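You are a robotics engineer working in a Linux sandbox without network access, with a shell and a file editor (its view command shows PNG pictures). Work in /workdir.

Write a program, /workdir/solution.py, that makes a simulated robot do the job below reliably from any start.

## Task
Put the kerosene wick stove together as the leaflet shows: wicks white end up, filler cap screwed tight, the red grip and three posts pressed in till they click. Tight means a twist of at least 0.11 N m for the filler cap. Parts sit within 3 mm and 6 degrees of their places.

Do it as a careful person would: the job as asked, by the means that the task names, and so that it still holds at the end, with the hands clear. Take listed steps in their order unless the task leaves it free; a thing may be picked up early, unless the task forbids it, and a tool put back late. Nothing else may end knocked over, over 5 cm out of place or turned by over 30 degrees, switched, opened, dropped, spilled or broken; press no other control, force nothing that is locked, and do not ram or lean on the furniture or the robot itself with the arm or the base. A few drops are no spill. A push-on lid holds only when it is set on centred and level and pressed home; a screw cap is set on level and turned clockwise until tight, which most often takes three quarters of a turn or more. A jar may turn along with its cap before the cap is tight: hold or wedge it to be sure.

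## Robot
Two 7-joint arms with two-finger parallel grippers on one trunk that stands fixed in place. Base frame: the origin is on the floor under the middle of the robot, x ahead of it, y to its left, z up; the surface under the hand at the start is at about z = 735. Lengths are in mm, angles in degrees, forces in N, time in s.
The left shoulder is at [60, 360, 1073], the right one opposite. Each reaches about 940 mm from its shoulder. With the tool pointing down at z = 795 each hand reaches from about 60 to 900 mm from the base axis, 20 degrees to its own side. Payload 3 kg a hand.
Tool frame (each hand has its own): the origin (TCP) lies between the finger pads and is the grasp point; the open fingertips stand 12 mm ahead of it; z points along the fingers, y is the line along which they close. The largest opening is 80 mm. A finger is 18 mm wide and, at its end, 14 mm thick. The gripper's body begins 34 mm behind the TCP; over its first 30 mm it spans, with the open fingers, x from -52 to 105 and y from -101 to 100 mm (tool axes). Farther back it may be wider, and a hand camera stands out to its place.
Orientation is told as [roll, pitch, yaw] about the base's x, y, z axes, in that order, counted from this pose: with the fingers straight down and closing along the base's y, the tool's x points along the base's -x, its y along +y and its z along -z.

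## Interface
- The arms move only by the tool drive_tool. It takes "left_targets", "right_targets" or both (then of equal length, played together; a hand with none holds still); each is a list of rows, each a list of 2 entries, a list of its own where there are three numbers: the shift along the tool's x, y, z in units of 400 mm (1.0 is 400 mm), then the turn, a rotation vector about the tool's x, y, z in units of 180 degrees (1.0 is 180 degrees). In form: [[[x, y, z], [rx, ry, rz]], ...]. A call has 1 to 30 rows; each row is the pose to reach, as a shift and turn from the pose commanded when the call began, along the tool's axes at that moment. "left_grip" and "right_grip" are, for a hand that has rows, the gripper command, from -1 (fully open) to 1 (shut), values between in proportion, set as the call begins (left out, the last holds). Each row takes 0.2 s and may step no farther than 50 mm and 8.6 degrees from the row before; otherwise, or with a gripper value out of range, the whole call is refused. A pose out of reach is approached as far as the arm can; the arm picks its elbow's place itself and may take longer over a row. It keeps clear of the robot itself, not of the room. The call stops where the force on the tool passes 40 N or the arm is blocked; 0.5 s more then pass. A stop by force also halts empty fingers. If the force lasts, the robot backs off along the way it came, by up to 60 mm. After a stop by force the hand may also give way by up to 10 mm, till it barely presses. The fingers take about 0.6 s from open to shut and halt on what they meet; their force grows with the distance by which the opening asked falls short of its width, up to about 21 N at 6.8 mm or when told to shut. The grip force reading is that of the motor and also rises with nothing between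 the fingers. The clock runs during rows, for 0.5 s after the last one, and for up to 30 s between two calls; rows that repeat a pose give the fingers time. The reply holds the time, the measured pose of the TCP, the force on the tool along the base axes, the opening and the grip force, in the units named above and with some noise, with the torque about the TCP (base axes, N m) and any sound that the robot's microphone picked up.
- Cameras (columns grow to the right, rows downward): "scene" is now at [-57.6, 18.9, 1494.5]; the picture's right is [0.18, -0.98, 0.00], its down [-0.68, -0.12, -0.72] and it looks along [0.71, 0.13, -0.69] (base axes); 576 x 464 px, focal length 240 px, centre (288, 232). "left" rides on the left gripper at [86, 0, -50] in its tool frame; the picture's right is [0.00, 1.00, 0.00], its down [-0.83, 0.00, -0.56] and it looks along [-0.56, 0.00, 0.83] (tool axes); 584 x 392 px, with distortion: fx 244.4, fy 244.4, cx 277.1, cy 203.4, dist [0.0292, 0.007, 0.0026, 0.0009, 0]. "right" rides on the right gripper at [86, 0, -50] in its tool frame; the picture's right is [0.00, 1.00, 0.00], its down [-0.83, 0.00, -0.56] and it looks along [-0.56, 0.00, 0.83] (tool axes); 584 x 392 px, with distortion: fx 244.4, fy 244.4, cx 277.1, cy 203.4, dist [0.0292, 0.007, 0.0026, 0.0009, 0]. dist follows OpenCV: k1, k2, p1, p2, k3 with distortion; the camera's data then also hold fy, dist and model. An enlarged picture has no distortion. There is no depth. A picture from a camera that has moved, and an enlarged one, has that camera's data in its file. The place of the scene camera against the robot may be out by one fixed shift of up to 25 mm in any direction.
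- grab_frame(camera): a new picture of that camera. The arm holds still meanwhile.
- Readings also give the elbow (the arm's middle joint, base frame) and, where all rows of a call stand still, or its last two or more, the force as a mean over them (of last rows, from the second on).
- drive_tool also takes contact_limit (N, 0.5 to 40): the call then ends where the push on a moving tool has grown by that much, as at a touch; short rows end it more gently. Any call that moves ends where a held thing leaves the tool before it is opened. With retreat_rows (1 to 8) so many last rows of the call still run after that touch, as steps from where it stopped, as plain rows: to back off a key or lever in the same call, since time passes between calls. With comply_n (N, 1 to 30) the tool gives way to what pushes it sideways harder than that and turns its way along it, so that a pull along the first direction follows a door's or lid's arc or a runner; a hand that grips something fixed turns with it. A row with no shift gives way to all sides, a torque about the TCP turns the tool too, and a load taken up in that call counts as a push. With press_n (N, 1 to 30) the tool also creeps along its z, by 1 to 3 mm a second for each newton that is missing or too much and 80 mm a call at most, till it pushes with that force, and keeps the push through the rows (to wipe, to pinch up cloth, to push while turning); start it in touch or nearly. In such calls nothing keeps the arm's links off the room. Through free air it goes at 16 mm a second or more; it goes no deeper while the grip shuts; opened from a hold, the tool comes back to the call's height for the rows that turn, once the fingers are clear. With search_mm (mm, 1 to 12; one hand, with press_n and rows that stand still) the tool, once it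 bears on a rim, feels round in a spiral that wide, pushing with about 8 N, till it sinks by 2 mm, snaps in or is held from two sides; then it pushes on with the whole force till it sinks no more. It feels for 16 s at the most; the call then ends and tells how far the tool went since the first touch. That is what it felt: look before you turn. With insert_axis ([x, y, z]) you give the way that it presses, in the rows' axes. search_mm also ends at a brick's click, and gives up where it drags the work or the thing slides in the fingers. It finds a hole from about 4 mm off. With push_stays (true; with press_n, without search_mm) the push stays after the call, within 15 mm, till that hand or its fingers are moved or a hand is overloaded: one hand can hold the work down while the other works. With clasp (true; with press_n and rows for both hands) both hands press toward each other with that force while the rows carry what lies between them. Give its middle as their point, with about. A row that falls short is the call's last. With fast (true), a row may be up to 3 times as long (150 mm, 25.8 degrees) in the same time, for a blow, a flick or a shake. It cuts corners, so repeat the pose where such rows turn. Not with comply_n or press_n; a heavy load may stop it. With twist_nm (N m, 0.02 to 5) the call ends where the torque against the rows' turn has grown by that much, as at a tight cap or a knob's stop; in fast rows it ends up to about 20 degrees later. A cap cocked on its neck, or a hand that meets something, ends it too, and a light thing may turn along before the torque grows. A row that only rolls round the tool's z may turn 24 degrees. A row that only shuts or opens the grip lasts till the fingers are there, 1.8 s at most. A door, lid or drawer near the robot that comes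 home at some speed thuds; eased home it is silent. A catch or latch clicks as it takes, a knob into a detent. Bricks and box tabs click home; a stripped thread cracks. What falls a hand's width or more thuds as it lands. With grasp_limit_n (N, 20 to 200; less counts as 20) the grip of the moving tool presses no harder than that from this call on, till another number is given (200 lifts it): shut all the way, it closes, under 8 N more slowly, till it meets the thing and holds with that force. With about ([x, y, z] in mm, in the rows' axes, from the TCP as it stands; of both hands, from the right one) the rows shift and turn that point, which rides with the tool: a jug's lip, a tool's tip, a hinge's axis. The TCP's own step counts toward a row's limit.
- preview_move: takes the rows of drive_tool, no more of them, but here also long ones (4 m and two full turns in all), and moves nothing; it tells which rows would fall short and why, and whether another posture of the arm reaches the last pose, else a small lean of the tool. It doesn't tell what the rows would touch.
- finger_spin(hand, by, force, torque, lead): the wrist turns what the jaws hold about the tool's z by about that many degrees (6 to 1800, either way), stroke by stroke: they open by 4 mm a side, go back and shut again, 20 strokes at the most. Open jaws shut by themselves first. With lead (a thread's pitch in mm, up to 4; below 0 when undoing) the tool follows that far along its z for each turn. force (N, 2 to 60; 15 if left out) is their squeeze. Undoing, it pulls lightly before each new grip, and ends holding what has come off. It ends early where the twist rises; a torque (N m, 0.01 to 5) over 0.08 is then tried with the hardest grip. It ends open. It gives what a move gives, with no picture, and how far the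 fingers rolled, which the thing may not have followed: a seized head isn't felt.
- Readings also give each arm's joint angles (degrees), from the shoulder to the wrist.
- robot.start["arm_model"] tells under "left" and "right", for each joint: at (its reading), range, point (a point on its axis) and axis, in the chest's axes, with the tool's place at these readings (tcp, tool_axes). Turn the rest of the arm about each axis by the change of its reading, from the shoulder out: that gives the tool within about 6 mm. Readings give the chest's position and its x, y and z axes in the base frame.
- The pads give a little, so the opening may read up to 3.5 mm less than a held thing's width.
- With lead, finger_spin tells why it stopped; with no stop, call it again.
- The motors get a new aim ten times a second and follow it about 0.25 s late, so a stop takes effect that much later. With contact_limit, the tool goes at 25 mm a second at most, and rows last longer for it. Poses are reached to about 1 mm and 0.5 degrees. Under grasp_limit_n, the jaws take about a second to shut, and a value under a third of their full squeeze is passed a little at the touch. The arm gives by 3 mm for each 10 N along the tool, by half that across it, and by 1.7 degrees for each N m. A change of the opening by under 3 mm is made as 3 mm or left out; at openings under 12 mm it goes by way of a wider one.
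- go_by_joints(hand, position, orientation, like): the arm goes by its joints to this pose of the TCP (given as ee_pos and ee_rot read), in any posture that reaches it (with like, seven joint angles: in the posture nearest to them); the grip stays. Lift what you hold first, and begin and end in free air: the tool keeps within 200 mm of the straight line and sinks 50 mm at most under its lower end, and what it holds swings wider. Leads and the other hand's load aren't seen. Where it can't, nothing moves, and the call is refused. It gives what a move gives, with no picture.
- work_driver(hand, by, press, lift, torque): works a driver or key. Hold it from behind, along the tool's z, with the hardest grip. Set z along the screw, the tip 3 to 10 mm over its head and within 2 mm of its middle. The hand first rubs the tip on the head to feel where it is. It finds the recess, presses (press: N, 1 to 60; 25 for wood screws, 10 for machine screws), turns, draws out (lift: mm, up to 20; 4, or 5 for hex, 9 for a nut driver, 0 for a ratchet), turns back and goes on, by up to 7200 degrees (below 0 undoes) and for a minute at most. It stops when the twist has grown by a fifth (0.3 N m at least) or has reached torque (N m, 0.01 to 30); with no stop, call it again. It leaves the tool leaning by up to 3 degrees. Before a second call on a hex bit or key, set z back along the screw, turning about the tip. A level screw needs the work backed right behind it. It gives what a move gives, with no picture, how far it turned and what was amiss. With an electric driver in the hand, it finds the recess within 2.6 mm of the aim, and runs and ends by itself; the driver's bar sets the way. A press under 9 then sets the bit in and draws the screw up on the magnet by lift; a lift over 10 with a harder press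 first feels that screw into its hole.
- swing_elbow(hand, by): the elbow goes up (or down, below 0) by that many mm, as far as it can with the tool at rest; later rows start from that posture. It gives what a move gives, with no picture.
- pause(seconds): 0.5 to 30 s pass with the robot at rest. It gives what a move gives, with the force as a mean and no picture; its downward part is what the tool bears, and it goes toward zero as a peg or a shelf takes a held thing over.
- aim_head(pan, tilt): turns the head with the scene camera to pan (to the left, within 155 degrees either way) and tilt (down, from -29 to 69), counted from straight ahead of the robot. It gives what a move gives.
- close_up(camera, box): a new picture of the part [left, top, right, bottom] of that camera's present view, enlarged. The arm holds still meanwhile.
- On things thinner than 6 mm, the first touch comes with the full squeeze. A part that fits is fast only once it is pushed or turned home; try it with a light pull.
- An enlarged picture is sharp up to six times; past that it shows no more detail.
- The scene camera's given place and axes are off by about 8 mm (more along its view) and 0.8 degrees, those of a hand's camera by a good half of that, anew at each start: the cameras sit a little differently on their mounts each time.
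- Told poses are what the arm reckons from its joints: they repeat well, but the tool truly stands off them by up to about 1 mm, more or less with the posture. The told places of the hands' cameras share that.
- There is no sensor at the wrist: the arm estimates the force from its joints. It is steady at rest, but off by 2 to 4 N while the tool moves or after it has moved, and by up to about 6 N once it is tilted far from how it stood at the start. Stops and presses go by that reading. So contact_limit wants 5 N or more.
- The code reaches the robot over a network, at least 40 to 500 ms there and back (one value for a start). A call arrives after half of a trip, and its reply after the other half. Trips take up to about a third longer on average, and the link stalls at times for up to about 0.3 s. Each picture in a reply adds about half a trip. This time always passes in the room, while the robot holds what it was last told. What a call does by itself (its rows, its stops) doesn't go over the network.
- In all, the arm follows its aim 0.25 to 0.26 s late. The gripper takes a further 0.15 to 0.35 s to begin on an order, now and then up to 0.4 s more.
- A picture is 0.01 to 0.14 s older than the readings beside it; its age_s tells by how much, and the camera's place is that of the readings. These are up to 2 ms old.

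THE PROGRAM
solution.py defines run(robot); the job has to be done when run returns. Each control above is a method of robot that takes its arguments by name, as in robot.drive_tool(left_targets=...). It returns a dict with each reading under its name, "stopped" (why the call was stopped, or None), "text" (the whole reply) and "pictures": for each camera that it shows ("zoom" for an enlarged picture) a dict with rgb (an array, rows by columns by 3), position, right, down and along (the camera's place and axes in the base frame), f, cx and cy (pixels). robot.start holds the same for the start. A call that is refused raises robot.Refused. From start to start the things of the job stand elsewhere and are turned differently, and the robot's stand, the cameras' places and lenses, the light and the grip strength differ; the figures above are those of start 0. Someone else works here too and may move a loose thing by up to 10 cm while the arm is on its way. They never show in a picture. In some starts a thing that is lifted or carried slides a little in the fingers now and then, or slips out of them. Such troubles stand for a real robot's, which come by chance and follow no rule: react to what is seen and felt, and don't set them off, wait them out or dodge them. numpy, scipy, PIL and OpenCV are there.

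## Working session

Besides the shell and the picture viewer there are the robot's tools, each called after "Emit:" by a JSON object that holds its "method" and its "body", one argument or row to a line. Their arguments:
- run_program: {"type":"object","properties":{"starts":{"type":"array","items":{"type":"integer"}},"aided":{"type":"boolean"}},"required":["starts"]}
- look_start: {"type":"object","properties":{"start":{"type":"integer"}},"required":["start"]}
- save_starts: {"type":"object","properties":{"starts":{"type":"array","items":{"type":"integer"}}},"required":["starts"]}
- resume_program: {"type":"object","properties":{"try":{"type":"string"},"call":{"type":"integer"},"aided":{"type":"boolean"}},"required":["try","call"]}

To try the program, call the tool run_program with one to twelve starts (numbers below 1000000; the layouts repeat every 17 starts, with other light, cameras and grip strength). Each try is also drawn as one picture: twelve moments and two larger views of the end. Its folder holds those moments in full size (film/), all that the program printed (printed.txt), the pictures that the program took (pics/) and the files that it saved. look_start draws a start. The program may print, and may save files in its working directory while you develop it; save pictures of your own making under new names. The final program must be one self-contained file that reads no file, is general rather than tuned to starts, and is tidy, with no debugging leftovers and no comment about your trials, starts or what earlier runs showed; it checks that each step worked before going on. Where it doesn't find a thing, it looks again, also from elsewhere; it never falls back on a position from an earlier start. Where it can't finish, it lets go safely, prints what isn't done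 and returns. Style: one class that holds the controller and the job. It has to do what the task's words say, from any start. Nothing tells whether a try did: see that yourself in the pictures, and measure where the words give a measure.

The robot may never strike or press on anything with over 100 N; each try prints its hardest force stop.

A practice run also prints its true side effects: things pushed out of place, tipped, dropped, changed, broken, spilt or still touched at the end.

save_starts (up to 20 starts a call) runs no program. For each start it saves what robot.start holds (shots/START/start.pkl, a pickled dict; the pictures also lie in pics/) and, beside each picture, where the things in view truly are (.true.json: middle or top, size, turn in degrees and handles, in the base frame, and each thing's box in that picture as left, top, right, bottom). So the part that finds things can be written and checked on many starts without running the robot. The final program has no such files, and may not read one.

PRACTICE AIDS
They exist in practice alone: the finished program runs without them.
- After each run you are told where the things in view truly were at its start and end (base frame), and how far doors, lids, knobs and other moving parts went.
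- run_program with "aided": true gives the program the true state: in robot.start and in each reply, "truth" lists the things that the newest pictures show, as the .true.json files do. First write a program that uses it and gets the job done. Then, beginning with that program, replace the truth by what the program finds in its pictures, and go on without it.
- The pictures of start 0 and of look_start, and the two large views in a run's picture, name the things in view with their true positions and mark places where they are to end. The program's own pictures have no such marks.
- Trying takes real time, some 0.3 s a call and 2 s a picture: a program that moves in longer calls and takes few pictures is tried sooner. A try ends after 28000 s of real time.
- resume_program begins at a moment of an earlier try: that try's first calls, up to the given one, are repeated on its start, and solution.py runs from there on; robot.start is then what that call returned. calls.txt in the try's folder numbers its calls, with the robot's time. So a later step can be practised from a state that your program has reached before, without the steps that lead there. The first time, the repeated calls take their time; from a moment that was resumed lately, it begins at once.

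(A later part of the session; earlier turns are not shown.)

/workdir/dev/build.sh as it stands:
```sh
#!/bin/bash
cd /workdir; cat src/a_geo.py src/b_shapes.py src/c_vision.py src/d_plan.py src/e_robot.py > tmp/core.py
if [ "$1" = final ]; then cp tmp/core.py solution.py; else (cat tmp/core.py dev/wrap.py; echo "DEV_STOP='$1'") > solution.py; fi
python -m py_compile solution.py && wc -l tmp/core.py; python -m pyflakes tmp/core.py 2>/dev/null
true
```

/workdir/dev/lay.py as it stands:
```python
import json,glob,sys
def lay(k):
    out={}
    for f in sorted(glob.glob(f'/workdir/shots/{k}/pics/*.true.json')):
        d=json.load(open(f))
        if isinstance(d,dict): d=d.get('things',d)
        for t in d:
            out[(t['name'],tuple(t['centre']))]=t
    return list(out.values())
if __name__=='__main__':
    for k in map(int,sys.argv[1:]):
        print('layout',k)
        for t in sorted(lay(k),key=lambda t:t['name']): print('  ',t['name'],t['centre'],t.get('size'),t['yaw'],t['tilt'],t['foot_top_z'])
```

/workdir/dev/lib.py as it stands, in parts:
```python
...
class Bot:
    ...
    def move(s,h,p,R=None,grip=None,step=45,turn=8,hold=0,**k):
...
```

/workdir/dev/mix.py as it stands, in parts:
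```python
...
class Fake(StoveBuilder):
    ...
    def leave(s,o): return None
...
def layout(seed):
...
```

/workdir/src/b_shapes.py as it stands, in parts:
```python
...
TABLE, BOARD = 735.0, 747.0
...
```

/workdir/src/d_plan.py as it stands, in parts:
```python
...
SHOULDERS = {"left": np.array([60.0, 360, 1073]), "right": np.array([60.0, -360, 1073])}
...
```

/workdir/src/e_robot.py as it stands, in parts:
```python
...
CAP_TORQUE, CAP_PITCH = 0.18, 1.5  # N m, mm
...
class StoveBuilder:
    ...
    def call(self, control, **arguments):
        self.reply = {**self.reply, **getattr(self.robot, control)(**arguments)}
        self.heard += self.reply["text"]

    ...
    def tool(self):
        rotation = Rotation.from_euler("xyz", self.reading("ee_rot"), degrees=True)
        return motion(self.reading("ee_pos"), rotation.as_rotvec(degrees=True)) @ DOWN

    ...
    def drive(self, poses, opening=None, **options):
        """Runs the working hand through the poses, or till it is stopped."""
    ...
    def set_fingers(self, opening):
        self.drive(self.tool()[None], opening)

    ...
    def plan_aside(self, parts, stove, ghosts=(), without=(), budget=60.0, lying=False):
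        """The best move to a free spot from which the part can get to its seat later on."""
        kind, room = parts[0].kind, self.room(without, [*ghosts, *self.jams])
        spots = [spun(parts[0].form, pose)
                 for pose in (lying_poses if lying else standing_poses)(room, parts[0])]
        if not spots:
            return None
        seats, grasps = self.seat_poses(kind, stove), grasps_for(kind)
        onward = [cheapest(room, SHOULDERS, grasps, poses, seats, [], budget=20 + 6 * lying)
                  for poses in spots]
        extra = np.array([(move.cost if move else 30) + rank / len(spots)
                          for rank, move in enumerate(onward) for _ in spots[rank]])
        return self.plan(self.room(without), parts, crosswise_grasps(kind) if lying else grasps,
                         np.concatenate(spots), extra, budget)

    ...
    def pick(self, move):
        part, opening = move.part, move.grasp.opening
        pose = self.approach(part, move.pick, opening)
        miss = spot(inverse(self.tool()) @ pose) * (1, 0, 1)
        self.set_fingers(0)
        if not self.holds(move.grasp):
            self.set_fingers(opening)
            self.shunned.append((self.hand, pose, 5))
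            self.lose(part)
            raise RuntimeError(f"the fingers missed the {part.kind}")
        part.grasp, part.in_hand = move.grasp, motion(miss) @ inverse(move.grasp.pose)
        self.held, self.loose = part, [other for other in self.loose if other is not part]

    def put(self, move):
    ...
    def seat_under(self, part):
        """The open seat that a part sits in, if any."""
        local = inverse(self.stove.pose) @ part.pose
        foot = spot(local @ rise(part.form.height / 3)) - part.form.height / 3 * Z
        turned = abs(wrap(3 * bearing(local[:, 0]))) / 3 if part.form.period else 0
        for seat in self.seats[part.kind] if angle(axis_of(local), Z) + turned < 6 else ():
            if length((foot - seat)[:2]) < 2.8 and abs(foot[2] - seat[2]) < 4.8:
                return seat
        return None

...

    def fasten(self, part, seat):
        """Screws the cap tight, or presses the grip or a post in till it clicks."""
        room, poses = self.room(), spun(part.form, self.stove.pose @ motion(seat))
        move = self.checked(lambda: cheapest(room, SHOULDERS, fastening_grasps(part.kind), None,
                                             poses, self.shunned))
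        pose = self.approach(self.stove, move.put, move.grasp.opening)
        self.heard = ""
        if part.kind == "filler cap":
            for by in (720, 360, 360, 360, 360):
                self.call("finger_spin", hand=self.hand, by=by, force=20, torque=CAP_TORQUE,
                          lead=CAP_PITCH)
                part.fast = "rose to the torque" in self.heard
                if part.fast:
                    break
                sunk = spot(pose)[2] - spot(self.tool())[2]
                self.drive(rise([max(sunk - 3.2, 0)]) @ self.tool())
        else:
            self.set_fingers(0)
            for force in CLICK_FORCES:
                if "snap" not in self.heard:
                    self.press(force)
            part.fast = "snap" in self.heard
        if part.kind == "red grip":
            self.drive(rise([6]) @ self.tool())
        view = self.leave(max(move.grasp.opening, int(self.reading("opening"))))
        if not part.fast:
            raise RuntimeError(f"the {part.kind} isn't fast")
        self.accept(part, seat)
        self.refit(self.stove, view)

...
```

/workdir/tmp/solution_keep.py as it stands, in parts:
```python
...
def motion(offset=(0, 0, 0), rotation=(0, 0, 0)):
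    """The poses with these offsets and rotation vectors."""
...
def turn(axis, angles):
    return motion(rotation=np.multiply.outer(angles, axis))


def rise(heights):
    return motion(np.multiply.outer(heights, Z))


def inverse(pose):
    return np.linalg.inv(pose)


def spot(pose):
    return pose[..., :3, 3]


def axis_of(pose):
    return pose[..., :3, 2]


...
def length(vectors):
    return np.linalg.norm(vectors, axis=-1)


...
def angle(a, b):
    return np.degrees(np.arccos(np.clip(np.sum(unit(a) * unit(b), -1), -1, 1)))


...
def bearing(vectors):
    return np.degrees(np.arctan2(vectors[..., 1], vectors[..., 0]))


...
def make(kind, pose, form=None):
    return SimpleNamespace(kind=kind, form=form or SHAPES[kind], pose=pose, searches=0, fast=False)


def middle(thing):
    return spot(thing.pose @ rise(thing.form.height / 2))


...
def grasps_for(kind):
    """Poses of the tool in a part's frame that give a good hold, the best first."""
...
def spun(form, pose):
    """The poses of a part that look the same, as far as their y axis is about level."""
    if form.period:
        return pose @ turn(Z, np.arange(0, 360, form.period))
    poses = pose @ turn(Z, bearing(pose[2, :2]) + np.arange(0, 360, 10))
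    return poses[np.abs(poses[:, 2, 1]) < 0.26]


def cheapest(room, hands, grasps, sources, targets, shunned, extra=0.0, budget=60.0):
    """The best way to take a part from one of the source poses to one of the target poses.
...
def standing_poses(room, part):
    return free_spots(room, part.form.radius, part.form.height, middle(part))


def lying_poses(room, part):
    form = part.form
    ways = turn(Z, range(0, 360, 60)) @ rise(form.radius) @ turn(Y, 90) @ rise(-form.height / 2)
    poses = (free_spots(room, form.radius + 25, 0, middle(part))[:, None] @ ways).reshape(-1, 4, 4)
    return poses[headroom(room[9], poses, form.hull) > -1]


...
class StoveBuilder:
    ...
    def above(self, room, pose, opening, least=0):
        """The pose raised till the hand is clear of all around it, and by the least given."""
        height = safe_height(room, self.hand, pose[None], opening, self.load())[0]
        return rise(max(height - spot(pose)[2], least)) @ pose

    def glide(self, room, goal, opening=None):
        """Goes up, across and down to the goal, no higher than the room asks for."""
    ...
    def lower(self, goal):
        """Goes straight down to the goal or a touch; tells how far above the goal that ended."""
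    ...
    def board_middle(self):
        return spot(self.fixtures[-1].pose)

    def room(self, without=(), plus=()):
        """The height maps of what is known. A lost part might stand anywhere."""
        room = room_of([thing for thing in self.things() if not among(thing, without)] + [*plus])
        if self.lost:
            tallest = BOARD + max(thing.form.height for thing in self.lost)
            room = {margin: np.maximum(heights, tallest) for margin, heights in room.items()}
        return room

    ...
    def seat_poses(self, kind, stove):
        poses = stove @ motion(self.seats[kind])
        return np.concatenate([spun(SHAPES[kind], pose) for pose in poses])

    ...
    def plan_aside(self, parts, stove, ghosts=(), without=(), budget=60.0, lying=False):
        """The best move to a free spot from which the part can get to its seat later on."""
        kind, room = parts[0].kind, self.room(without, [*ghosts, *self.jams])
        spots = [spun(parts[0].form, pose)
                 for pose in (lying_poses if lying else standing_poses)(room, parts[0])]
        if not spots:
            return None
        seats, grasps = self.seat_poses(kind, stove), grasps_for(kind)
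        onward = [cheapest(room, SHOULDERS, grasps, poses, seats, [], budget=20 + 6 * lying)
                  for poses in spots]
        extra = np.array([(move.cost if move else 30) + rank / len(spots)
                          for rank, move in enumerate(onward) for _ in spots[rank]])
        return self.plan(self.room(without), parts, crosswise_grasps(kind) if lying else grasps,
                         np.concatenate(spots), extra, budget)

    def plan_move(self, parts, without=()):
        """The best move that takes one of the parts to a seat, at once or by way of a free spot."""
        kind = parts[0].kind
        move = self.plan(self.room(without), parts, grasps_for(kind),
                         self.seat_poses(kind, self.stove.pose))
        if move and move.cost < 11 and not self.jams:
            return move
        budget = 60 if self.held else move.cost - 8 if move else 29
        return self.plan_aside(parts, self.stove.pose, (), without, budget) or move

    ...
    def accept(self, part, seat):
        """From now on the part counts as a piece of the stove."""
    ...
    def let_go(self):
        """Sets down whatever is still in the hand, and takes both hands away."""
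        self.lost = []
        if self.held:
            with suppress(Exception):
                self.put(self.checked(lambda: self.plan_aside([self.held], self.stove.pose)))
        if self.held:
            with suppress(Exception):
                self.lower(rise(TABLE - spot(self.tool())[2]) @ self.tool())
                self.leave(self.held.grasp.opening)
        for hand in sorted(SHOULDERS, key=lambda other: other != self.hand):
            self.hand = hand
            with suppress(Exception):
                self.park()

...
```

```bash
cd /workdir && cat > solution.py <<'EOF'
import numpy as np
def run(robot):
    def show(tag):
        r2=robot.grab_frame(camera="left"); T2=r2.get('truth',[]); T2=T2.get('things',[]) if isinstance(T2,dict) else T2
        print(tag,[(x['name'][:6],x['centre'],x['yaw']) for x in T2 if 'cap' in x['name'] or 'grip' in x['name'] or 'body' in x['name']])
    def rep(r): print([r.get(k) for k in ('stopped','time_s','left_ee_pos','left_ee_rot','left_opening','fingers rolled','strokes')])
    rep(robot.drive_tool(left_targets=[[[0,0,-2/400],[0,0,0]]]))
    for k in range(2):
        r=robot.finger_spin(hand='left',by=360,force=20,torque=0.18,lead=1.5); rep(r)
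        show('after')
        if r['stopped']: break
EOF
```

```text
(no output)
```

Emit:
{"method": "resume_program", "body": {
  "try": "029_start7",
  "call": 139,
  "aided": true
}}

```text
start 7: the program ran to its end; ended at 354 s after 5 calls; force stops 0; side effects: none; picture: runs/033_start7/film.png
truly, at the start (base frame, mm): wick tube middle [599.0, 27.0, 741.0], turned -95.0 degrees; wick tube middle [739.0, -33.0, 770.0], turned 98.0 degrees; wick tube middle [744.0, 0.0, 770.0], turned -116.0 degrees; wick tube middle [599.0, -89.0, 741.0], turned 91.0 degrees; wick tube middle [712.0, -198.0, 770.0], turned 81.0 degrees; wick tube middle [618.0, -213.0, 758.0], turned -58.0 degrees; narrow pierced sleeve middle [807.0, 380.0, 789.0], turned -90.0 degrees; wide pierced sleeve middle [839.0, -219.0, 792.0], turned 117.0 degrees; burner drum middle [842.0, -25.0, 801.0], turned -90.0 degrees; flame spreader middle [701.0, 396.0, 760.0], turned 67.0 degrees; pan support middle [784.0, 556.0, 757.0], turned -99.0 degrees; filler cap middle [664.0, 218.0, 756.0], turned -134.0 degrees; wick raiser grip middle [657.0, 272.0, 757.0], turned -99.0 degrees; stove post middle [727.0, -75.0, 814.0], turned -90.0 degrees; stove post middle [727.0, -120.0, 814.0], turned -90.0 degrees; stove post middle [727.0, -165.0, 814.0], turned -90.0 degrees
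truly, at the end (base frame, mm): wick tube middle [599.0, 27.0, 741.0], turned -95.0 degrees; wick tube middle [739.0, -33.0, 770.0], turned 98.0 degrees; wick tube middle [744.0, 0.0, 770.0], turned -116.0 degrees; wick tube middle [599.0, -89.0, 741.0], turned 91.0 degrees; wick tube middle [712.0, -198.0, 770.0], turned 81.0 degrees; wick tube middle [618.0, -213.0, 758.0], turned -58.0 degrees; narrow pierced sleeve middle [807.0, 380.0, 789.0], turned -90.0 degrees; wide pierced sleeve middle [839.0, -219.0, 792.0], turned 117.0 degrees; burner drum middle [842.0, -25.0, 801.0], turned -90.0 degrees; flame spreader middle [701.0, 396.0, 760.0], turned 67.0 degrees; pan support middle [784.0, 556.0, 757.0], turned -99.0 degrees; filler cap middle [651.0, 151.0, 807.0], turned -122.0 degrees; wick raiser grip middle [782.0, 76.0, 811.0], turned -93.0 degrees; stove post middle [727.0, -75.0, 814.0], turned -90.0 degrees; stove post middle [727.0, -120.0, 814.0], turned -90.0 degrees; stove post middle [727.0, -165.0, 814.0], turned -90.0 degrees
[None, 309.8, [651.6, 151.1, 823.6], [-0.8, -0.5, -152.9], 44.0, None, None]
[None, 339.8, [652.4, 151.5, 822.1], [-1.0, -0.3, -152.7], 42.8, 360.0, 4]
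after [('filler', [651.0, 151.0, 807.0], -117.0), ('wick r', [782.0, 76.0, 811.0], -93.0)]
['the twist at the wrist rose to the torque asked for', 353.4, [652.7, 151.6, 822.4], [-0.7, -0.4, -166.2], 43.2, 2.0, 2]
after [('filler', [651.0, 151.0, 807.0], -122.0), ('wick r', [782.0, 76.0, 811.0], -93.0)]
```

View /workdir/runs/031_start7/film.png

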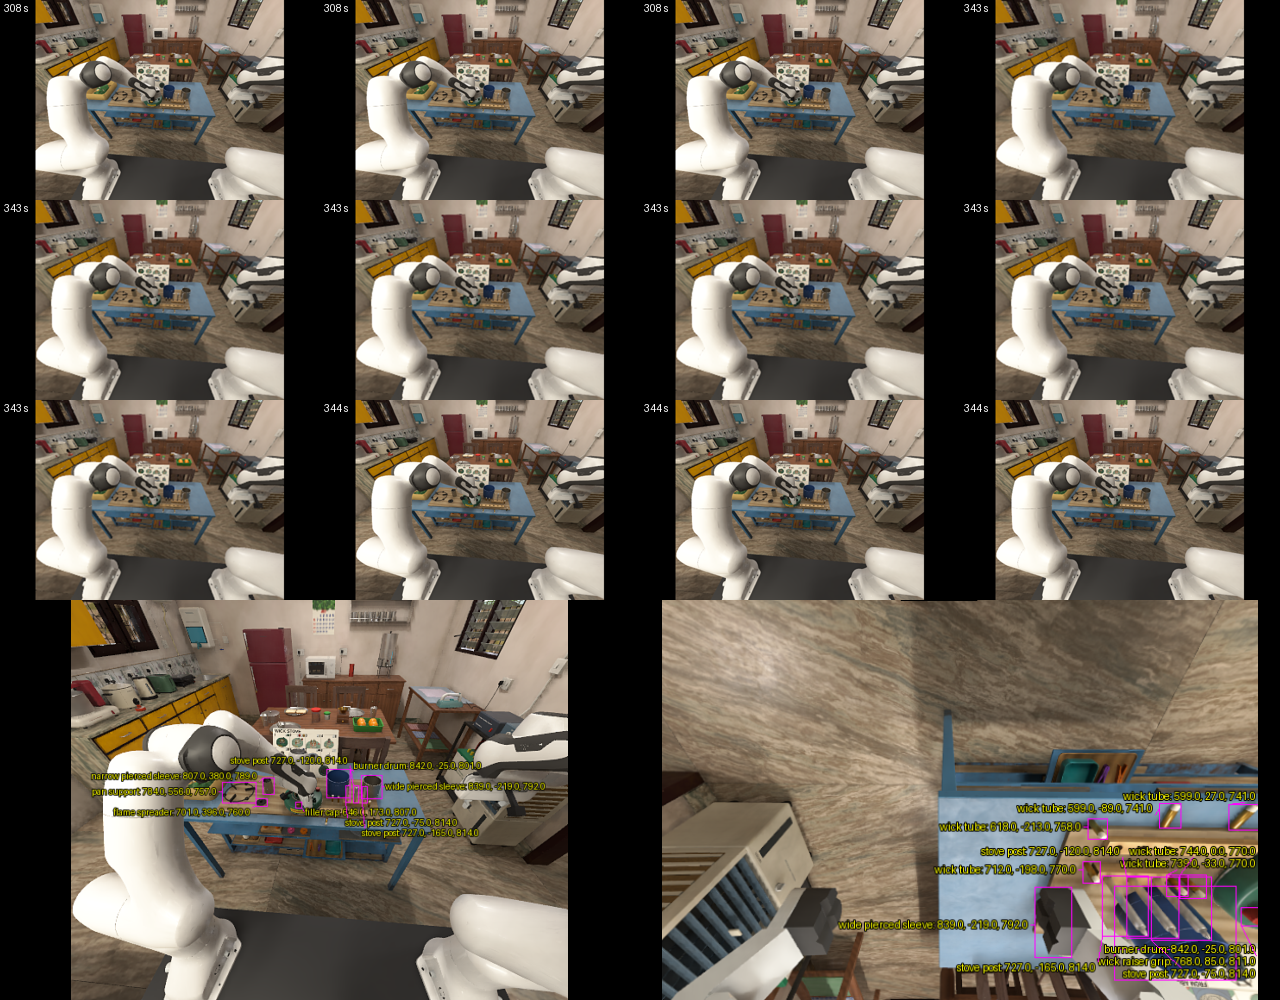

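```bash
cd /workdir && python - <<'EOF'
import sys; sys.path.insert(0,'dev'); from ed import *
sub(B,'''    return SimpleNamespace(kind=kind, form=form or SHAPES[kind], pose=pose, searches=0, fast=False)''',
'''    return SimpleNamespace(kind=kind, form=form or SHAPES[kind], pose=pose,
                           searches=0, screwed=0, fast=False)''')
sub(E,'''        """The open seat that a part sits in, if any."""
''','''        """The open seat that a part sits in, if any. One that may be fast need only be near it."""
''')
sub(E,'''        for seat in self.seats[part.kind] if angle(axis_of(local), Z) + turned < 6 else ():
            if length((foot - seat)[:2]) < 2.8 and abs(foot[2] - seat[2]) < 4.8:
                return seat
''','''        limits = np.array([2.8, 4.8, 6]) * (3 if part.fast or part.screwed else 1)
        for seat in self.seats[part.kind]:
            errors = length((foot - seat)[:2]), foot[2] - seat[2], angle(axis_of(local), Z) + turned
            if (np.abs(errors) < limits).all():
                return seat
''')
cut(E,'''            for by in (720, 360, 360, 360, 360):''','''        else:
            self.set_fingers(0)
            for force in CLICK''','''            self.screw(part, pose)
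''')
sub(E,'''    def fasten(self, part, seat):''','''    def screw(self, cap, pose):
        """Turns the cap till it is tight. The fingertips stay clear above the burner's rim."""
        for _ in range(6):
            self.call("finger_spin", hand=self.hand, by=360, force=20, torque=CAP_TORQUE,
                      lead=CAP_PITCH)
            cap.screwed += self.reply["fingers rolled"]
            if self.reply["stopped"]:
                cap.fast = "rose to the torque" in self.reply["stopped"] and cap.screwed >= 270
                return
            self.drive(motion([spot(pose) - CAP_PITCH * Z - spot(self.tool())]) @ self.tool())

    def fasten(self, part, seat):''')
sub(E,'''        part.grasp, part.in_hand = move.grasp, motion(miss) @ inverse(move.grasp.pose)
''','''        part.grasp, part.in_hand = move.grasp, motion(miss) @ inverse(move.grasp.pose)
        part.screwed = 0
''')
EOF
sed -n '/def screw/,/def choose_goal/p' src/e_robot.py; cat dev/mix4.py; cat dev/mix.py
```

```text
    def screw(self, cap, pose):
        """Turns the cap till it is tight. The fingertips stay clear above the burner's rim."""
        for _ in range(6):
            self.call("finger_spin", hand=self.hand, by=360, force=20, torque=CAP_TORQUE,
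                      lead=CAP_PITCH)
            cap.screwed += self.reply["fingers rolled"]
            if self.reply["stopped"]:
                cap.fast = "rose to the torque" in self.reply["stopped"] and cap.screwed >= 270
                return
            self.drive(motion([spot(pose) - CAP_PITCH * Z - spot(self.tool())]) @ self.tool())

    def fasten(self, part, seat):
        """Screws the cap tight, or presses the grip or a post in till it clicks."""
        room, poses = self.room(), spun(part.form, self.stove.pose @ motion(seat))
        move = self.checked(lambda: cheapest(room, SHOULDERS, fastening_grasps(part.kind), None,
                                             poses, self.shunned))
        pose = self.approach(self.stove, move.put, move.grasp.opening)
        self.heard = ""
        if part.kind == "filler cap":
            self.screw(part, pose)
        else:
            self.set_fingers(0)
            for force in CLICK_FORCES:
                if "snap" not in self.heard:
                    self.press(force)
            part.fast = "snap" in self.heard
        if part.kind == "red grip":
            self.drive(rise([6]) @ self.tool())
        view = self.leave(max(move.grasp.opening, int(self.reading("opening"))))
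        if not part.fast:
            raise RuntimeError(f"the {part.kind} isn't fast")
        self.accept(part, seat)
        self.refit(self.stove, view)

    def choose_goal(self):
from mix import *
seed=int(sys.argv[1]); b=layout(seed); t0=time.time(); co=b.carry_out; n=[0]
def c(m):
    print('%.0fs'%(time.time()-t0),m.part.kind,m.hand,middle(m.part).round(),'t%.0f@%.0f'%(angle(axis_of(m.part.pose),Z),bearing(axis_of(m.part.pose))),'->',spot(m.target).round(),'t%.0f@%.0f'%(angle(axis_of(m.target),Z),bearing(axis_of(m.target))),'cost %.0f'%m.cost,flush=True); co(m); n[0]+=1
    if n[0]>int(sys.argv[2]): raise KeyboardInterrupt
b.carry_out=c; print(spot(b.fixtures[1].pose))
try: b.assemble()
except BaseException as e: print(repr(e))
del b.carry_out; b.loose+=b.lost; b.lost=[]; pickle.dump(b,open('/workdir/tmp/fail%d.pkl'%seed,'wb'))
# whole-job planning on shuffled layouts: mix.py first last
from h import *
L=pickle.load(open('/workdir/tmp/layouts.pkl','rb'))
pool={}
for s in L.values():
    B=inverse(s['fixtures'][1][1])
    for t in s['loose']: pool.setdefault(t[0],[]).append(B@t[1])
class Fake(StoveBuilder):
    robot=SimpleNamespace(Refused=KeyError)
    def checked(s,planner):
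        m=planner()
        if not m: raise RuntimeError('no move')
        s.hand=m.hand; s.worst=max(s.worst,m.cost); return m
    def carry_out(s,m):
        m.part.pose=m.target; s.log.append(m.part.kind[:2]+m.hand[0].upper()+('' if spot(m.target)[2]>BOARD+40 else '~' if is_upright(m.part) else '_')+('%.0f'%m.cost if m.cost>14 else ''))
    def tool(s): return s._tool
    def approach(s,t,pose,o): s._tool=pose; return pose
    def drive(s,poses,*a,**k): s._tool=poses[-1]
    def holds(s,g): return True
    def refit(s,*a): return np.eye(4)
    def leave(s,o): return None
    def reading(s,n): return 30
    def call(s,*a,**k): s.heard+='rose to the torque snap'
    def press(s,*a,**k): s.heard+='snap'
    def find_lost(s): raise LookupError('NO WAY '+s.lost[0].kind)
    def survey(s): pass
def layout(seed):
    rnd=np.random.default_rng(seed); b=builder(L[0]); b.__class__=Fake; b.log=[]; b.worst=0; b.heard=''
    x,y=[(747,90),(747,140),(747,190),(797,90),(797,140),(797,190),(847,140),(847,90),(847,190)][rnd.choice(9,p=np.array([3,4,3,3,3,2,1.5,.7,.7])/20.9)]
    B=motion((x,y,BOARD)); b.fixtures=[make('racks',B@motion(RACKS)),make('bench',B)]; b.stove.pose=B@motion(62*X); b.loose=[]; b.goal=None
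    for kind in ['post','drum','wide sleeve','pan support','narrow sleeve','spreader','filler cap','red grip','wick']:
        for n in range(len(SEATS[kind])):
            for _ in range(500):
                p=B@(pool[kind][n] if kind=='post' else pool[kind][rnd.integers(len(pool[kind]))]); t=make(kind,p)
                if kind=='post': break
                if 3<angle(axis_of(p),Z)<85: continue
                t.pose=motion(np.r_[rnd.normal(0,12,2),0])@p
                if kind=='pan support': t.pose=t.pose@turn(Z,rnd.uniform(0,120))
                elif not is_upright(t): c=motion(middle(t)); t.pose=c@turn(Z,rnd.choice([0,180])+rnd.normal(0,10))@inverse(c)@t.pose
                room=room_of(b.things()); ground=room[1][cells(middle(t))]
                if headroom(room[4],t.pose,t.form.hull)>-1 and -1<headroom(room[1],t.pose,t.form.hull)<1 and abs(carry(t.pose,t.form.hull)[:,2].min()-ground)<1: break
            else: return layout(seed+100000)
            b.loose.append(t)
    return b
if __name__=='__main__':
  for seed in range(int(sys.argv[1]),int(sys.argv[2])):
    b=layout(seed); t0=time.time()
    try: b.assemble(); r='ok'
    except Exception as e: r='FAIL %r'%e; b.loose+=b.lost; b.lost=[]; pickle.dump(b,open('/workdir/tmp/fail%d.pkl'%seed,'wb')); r+=str([((middle(p)-spot(b.fixtures[1].pose)).round().tolist(),round(angle(axis_of(p.pose),Z)),round(bearing(axis_of(p.pose)))) for p in b.loose if p.kind==e.args[0][7:]])
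    print(seed,spot(b.fixtures[1].pose)[:2],r,len(b.log),'worst%.0f'%b.worst,'%.0fs'%(time.time()-t0),' '.join(x for x in b.log if len(x)>3),flush=True)
```

```bash
cd /workdir && sed -i "s/    def press(s,\*a,\*\*k): s.heard+='snap'/    def press(s,*a,**k): s.heard+='snap'\n    def screw(s,c,p): c.fast=True/" dev/mix.py && dev/build.sh "" && cat dev/h.py | head -30 && cd dev && OMP_NUM_THREADS=1 timeout 500 python mix4.py 51 14
```

```text
1699 tmp/core.py
import sys,pickle,time,numpy as np,cv2,glob
sys.path.insert(0,'/workdir/tmp'); sys.path.insert(0,'/workdir/dev')
from core import *
from lay import lay
from show import sheet,lab
cv2.setNumThreads(1)
np.set_printoptions(precision=2,suppress=True,linewidth=200)
NAMES={'burner drum':'drum','filler cap':'filler cap','flame spreader':'spreader','narrow pierced sleeve':'narrow sleeve','pan support':'pan support','stove post':'post','wick raiser grip':'red grip','wick tube':'wick','wide pierced sleeve':'wide sleeve'}
def truth(run): 
    k=int(run.split('start')[-1])%17
    return [(NAMES[t['name']],np.array(t['centre']),t['tilt'],t['yaw']) for t in lay(k) if t['name'] in NAMES]
_S=pickle.load(open('/workdir/shots/0/start.pkl','rb'))
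def records(run):
    f=open(run+'/views.pkl','rb'); out=[]; white={}
    for hand in('left','right'):
        lens=StoveBuilder.view_of(SimpleNamespace(hand=hand),dict(_S['pictures'][hand],rgb=cv2.imread(run+'/pics/000_%s.png'%hand)[...,::-1]))
        b=StoveBuilder.__new__(StoveBuilder); b.hand=hand; b.reply=_S; lens.place=inverse(b.tool())@lens.told; white[hand]=white_of(lens,80)
    while True:
        try: out.append({'place':None,**pickle.load(f),'white':white}); out[-1]['new']=out[-1]['place'] is not None
        except Exception: return out
def thing(t):
    if not t: return None
    x=make(t[0],t[1]); x.in_hand=t[2]; return x
def builder(snap):
    b=StoveBuilder.__new__(StoveBuilder)
    b.random=np.random.default_rng(0); b.hand=snap['hand']; b.stove=thing(snap['stove']); b.held=thing(snap['held'])
    b.fixtures=[thing(t) for t in snap['fixtures']]; b.loose=[thing(t) for t in snap['loose']]; b.lost=[thing(t) for t in snap['lost']]
    b.mounts=dict(snap['mounts']); b.fitted=list(snap['fitted']); b.goal=snap['goal']; b.shunned=[]; b.jams=[]; b.surveyed=True
    b.seats={k:[s for s in v if not any(fk==k and length((fs-s)[:2])<5 for fk,fs in b.fitted)] for k,v in SEATS.items()}
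    for k,s in b.fitted: b.stove.form=joined(b.stove.form,SHAPES[k],s)
[847.  90. 747.]
5s filler cap left [720. 166. 755.] t0@-96 -> [745. 390. 747.] t0@0 cost 3
12s red grip right [654. 134. 747.] t90@166 -> [832.  63. 801.] t0@0 cost 20
12s filler cap left [745. 390. 755.] t0@0 -> [702. 138. 803.] t0@0 cost 1
18s wick left [648. -59. 758.] t0@-107 -> [753. 138. 797.] t0@0 cost 1
23s wick left [665. -78. 758.] t0@-86 -> [771. 169. 797.] t0@0 cost 2
29s wick right [ 681. -288.  770.] t0@45 -> [771. 107. 797.] t0@0 cost 10
35s wick left [ 747. -152.  770.] t0@177 -> [807. 107. 797.] t0@0 cost 10
45s wick left [ 778. -119.  770.] t0@116 -> [807. 169. 797.] t0@0 cost 11
121s wick right [ 635. -130.  741.] t90@-7 -> [699. -10. 753.] t90@60 cost 33
227s wick left [710.  10. 753.] t90@60 -> [779. 310. 753.] t90@-60 cost 37
300s wick left [790. 290. 753.] t90@-60 -> [699. -10. 753.] t90@60 cost 37
368s wick left [710.  10. 753.] t90@60 -> [779. 310. 753.] t90@-60 cost 37
443s wick left [790. 290. 753.] t90@-60 -> [699. -10. 753.] t90@60 cost 37
```

```bash
cd /workdir && python - <<'EOF'
import sys; sys.path.insert(0,'dev'); from ed import *
sub(E,'''        """The best move to a free spot from which the part can get to its seat later on."""
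''','''        """The best move to a free spot from which the part can get to its seat later on.

        Any free spot will do for a part that is held, is in the ghosts' way or is to lie.
        """
''')
sub(E,'''        onward = [cheapest(room, SHOULDERS, grasps, poses, seats, [], budget=20 + 6 * lying)
                  for poses in spots]
        extra = np.array([(move.cost if move else 30) + rank / len(spots)
''','''        onward = [cheapest(room, SHOULDERS, grasps, poses, seats, [], budget=28) for poses in spots]
        dead_end = 30 if self.held or ghosts or lying else np.inf
        extra = np.array([(move.cost if move else dead_end) + rank / len(spots)
''')
sub(E,'''        budget = 60 if self.held else move.cost - 8 if move else 29
''','''        budget = move.cost - 8 if move and not self.held else 60
''')
sub(E,'''                self.lower(rise(TABLE - spot(self.tool())[2]) @ self.tool())
                self.leave(self.held.grasp.opening)
''','''                room, opening = self.room(), self.held.grasp.opening
                inward = max(self.board_middle()[0] - 140 - spot(self.tool())[0], 0)
                self.glide(room, self.above(room, motion(inward * X) @ self.tool(), opening))
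                self.lower(rise(TABLE - spot(self.tool())[2]) @ self.tool())
                self.leave(opening)
''')
EOF
dev/build.sh "" && cd dev && (OMP_NUM_THREADS=1 timeout 560 python mix4.py 51 16 > ../tmp/m51.txt 2>&1 &  OMP_NUM_THREADS=1 timeout 560 python mix.py 200 206 > ../tmp/m200.txt 2>&1; wait; cat ../tmp/m51.txt ../tmp/m200.txt)
```

```text
1705 tmp/core.py
[847.  90. 747.]
4s filler cap left [720. 166. 755.] t0@-96 -> [745. 390. 747.] t0@0 cost 3
10s red grip right [654. 134. 747.] t90@166 -> [832.  63. 801.] t0@0 cost 20
11s filler cap left [745. 390. 755.] t0@0 -> [702. 138. 803.] t0@0 cost 1
20s wick left [648. -59. 758.] t0@-107 -> [753. 138. 797.] t0@0 cost 1
27s wick left [665. -78. 758.] t0@-86 -> [771. 169. 797.] t0@0 cost 2
34s wick right [ 681. -288.  770.] t0@45 -> [771. 107. 797.] t0@0 cost 10
40s wick left [ 747. -152.  770.] t0@177 -> [807. 107. 797.] t0@0 cost 10
61s wick left [ 778. -119.  770.] t0@116 -> [807. 169. 797.] t0@0 cost 11
157s wick right [ 635. -130.  741.] t90@-7 -> [699. -10. 753.] t90@60 cost 33
247s wick left [710.  10. 753.] t90@60 -> [779. 310. 753.] t90@-60 cost 37
343s wick left [790. 290. 753.] t90@-60 -> [699. -10. 753.] t90@60 cost 37
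426s wick left [710.  10. 753.] t90@60 -> [779. 310. 753.] t90@-60 cost 37
515s wick left [790. 290. 753.] t90@-60 -> [699. -10. 753.] t90@60 cost 37
200 [797. 140.] ok 21 worst29 182s fiL~ reL~ drL~ wiR~ wiL_29 wiL25
201 [847. 190.] ok 18 worst30 46s fiL~ wiR30 wiR~ wiR23
202 [747. 190.] ok 21 worst41 93s fiL~ reR~41 wiR~33 wiR15 drL~ wiR~
203 [797. 190.] ok 19 worst18 34s fiL~ reL~ wiL~ wiL18
```

```bash
cd /workdir/dev && cat > q1.py <<'EOF'
from mix import *
b=layout(51); b.stove.pose=motion((789,138,747)); b.goal=spot(b.stove.pose)
w=[p for p in b.loose if p.kind=='wick']
for k,(kind,p) in enumerate([('red grip',None),('filler cap',None)]):
    part=[q for q in b.loose if q.kind==kind][0]; part.pose=b.stove.pose@motion(SEATS[kind][0]); b.accept(part,b.seats[kind][0])
for part,seat in zip(w[:5],list(b.seats['wick'][1:])):
    part.pose=b.stove.pose@motion(seat); b.accept(part,seat)
print(b.seats['wick'],[(p.kind,middle(p).round()) for p in b.loose])
w=w[5]; w.pose=motion((699,-10,753))@turn(Z,60)@turn(Y,90)
room=b.room(); seats=b.seat_poses('wick',b.stove.pose)
t0=time.time(); m=cheapest(room,SHOULDERS,grasps_for('wick'),None,seats,[]); print(m and (m.hand,m.cost,spot(m.grasp.pose),angle(axis_of(m.grasp.pose),-Z),bearing(axis_of(m.put))),time.time()-t0)
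for pose in standing_poses(room,w):
    m=cheapest(room,SHOULDERS,grasps_for('wick'),spun(w.form,pose),seats,[]); m2=cheapest(room,SHOULDERS,grasps_for('wick'),spun(w.form,w.pose),spun(w.form,pose),[])
    print(spot(pose),m and round(m.cost),m2 and round(m2.cost))
EOF
OMP_NUM_THREADS=1 timeout 500 python q1.py
```

```text
[array([36.,  0., 50.])] [('post', array([ 777., -175.,  814.])), ('post', array([ 777., -265.,  814.])), ('post', array([ 777., -220.,  814.])), ('drum', array([ 893., -110.,  801.])), ('wide sleeve', array([ 958., -312.,  792.])), ('pan support', array([767., 421., 758.])), ('narrow sleeve', array([879., 277., 789.])), ('spreader', array([720., 308., 760.])), ('wick', array([ 778., -119.,  770.]))]
('left', np.float64(4.017528967858481), array([ 0.,  0., 38.]), np.float64(24.99999999999999), np.float64(-69.99999999999999)) 0.23895764350891113
[ 770. -105.  747.] 10 None
[770. -55. 747.] 7 None
[760. -10. 747.] 7 None
[695.  45. 747.] 6 None
[790. 290. 747.] 5 None
[705. 250. 747.] 5 None
[805. -25. 747.] 13 None
[ 710. -320.  747.] None None
[ 740. -140.  747.] 10 None
[ 760. -320.  747.] None None
```

```bash
cd /workdir && python - <<'EOF'
import sys; sys.path.insert(0,'dev'); from ed import *
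cut(E,'''        kind, room = parts[0].kind, self.room(without, [*ghosts, *self.jams])''','''        dead_end = 30''','''        part, room = parts[0], self.room(without, [*ghosts, *self.jams])
        kind, goals, grasps = part.kind, self.seat_poses(part.kind, stove), grasps_for(part.kind)
        spots = [spun(part.form, pose) for pose in standing_poses(room, part)]
        if lying:
            goals = np.concatenate([goals, *spots[:3]])
            spots = [spun(part.form, pose) for pose in lying_poses(room, part)]
        if not spots:
            return None
        onward = [cheapest(room, SHOULDERS, grasps, poses, goals, [], budget=28) for poses in spots]
''')
EOF
sed -n '/def plan_aside/,/def plan_move/p' src/e_robot.py; dev/build.sh "" && cd dev && (OMP_NUM_THREADS=1 timeout 560 python mix4.py 51 26 > ../tmp/m51.txt 2>&1 &  OMP_NUM_THREADS=1 timeout 560 python mix.py 204 212 > ../tmp/m200.txt 2>&1; wait; tail -n +9 ../tmp/m51.txt; cat ../tmp/m200.txt)
```

```text
    def plan_aside(self, parts, stove, ghosts=(), without=(), budget=60.0, lying=False):
        """The best move to a free spot from which the part can get to its seat later on.

        Any free spot will do for a part that is held, is in the ghosts' way or is to lie.
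        """
        part, room = parts[0], self.room(without, [*ghosts, *self.jams])
        kind, goals, grasps = part.kind, self.seat_poses(part.kind, stove), grasps_for(part.kind)
        spots = [spun(part.form, pose) for pose in standing_poses(room, part)]
        if lying:
            goals = np.concatenate([goals, *spots[:3]])
            spots = [spun(part.form, pose) for pose in lying_poses(room, part)]
        if not spots:
            return None
        onward = [cheapest(room, SHOULDERS, grasps, poses, goals, [], budget=28) for poses in spots]
        dead_end = 30 if self.held or ghosts or lying else np.inf
        extra = np.array([(move.cost if move else dead_end) + rank / len(spots)
                          for rank, move in enumerate(onward) for _ in spots[rank]])
        return self.plan(self.room(without), parts, crosswise_grasps(kind) if lying else grasps,
                         np.concatenate(spots), extra, budget)

    def plan_move(self, parts, without=()):
1707 tmp/core.py
46s wick left [ 778. -119.  770.] t0@116 -> [807. 169. 797.] t0@0 cost 11
129s wick left [ 635. -130.  741.] t90@-7 -> [801. 270. 753.] t90@120 cost 24
136s wick left [790. 290. 753.] t90@120 -> [695.  55. 747.] t0@0 cost 23
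136s wick left [695.  55. 770.] t0@0 -> [825. 138. 797.] t0@0 cost 6
136s narrow sleeve left [879. 277. 789.] t0@-122 -> [789. 138. 797.] t0@0 cost 4
143s wide sleeve right [ 958. -312.  792.] t0@163 -> [789. 138. 797.] t0@0 cost 20
144s drum right [ 893. -110.  801.] t0@-175 -> [789. 138. 797.] t0@0 cost 9
144s spreader left [720. 308. 760.] t0@-120 -> [789. 138. 873.] t0@0 cost 2
145s post right [ 777. -265.  814.] t0@-87 -> [747.  65. 797.] t0@0 cost 3
156s post right [ 777. -175.  814.] t0@-29 -> [715.  10. 747.] t0@0 cost 1
156s post left [715.  10. 814.] t0@0 -> [747. 211. 797.] t0@0 cost 0
175s post right [ 777. -220.  814.] t0@-78 -> [715.  10. 747.] t0@0 cost 6
176s post left [715.  10. 814.] t0@0 -> [873. 138. 797.] t0@0 cost 5
177s pan support left [767. 421. 758.] t0@-91 -> [789. 138. 918.] t0@0 cost 1
```

```bash
cd /workdir && dev/build.sh "" && cd dev && (OMP_NUM_THREADS=1 nohup timeout 1500 python mix4.py 204 30 > ../tmp/m204.txt 2>&1 &) ; sleep 1
```

```text
1707 tmp/core.py
```

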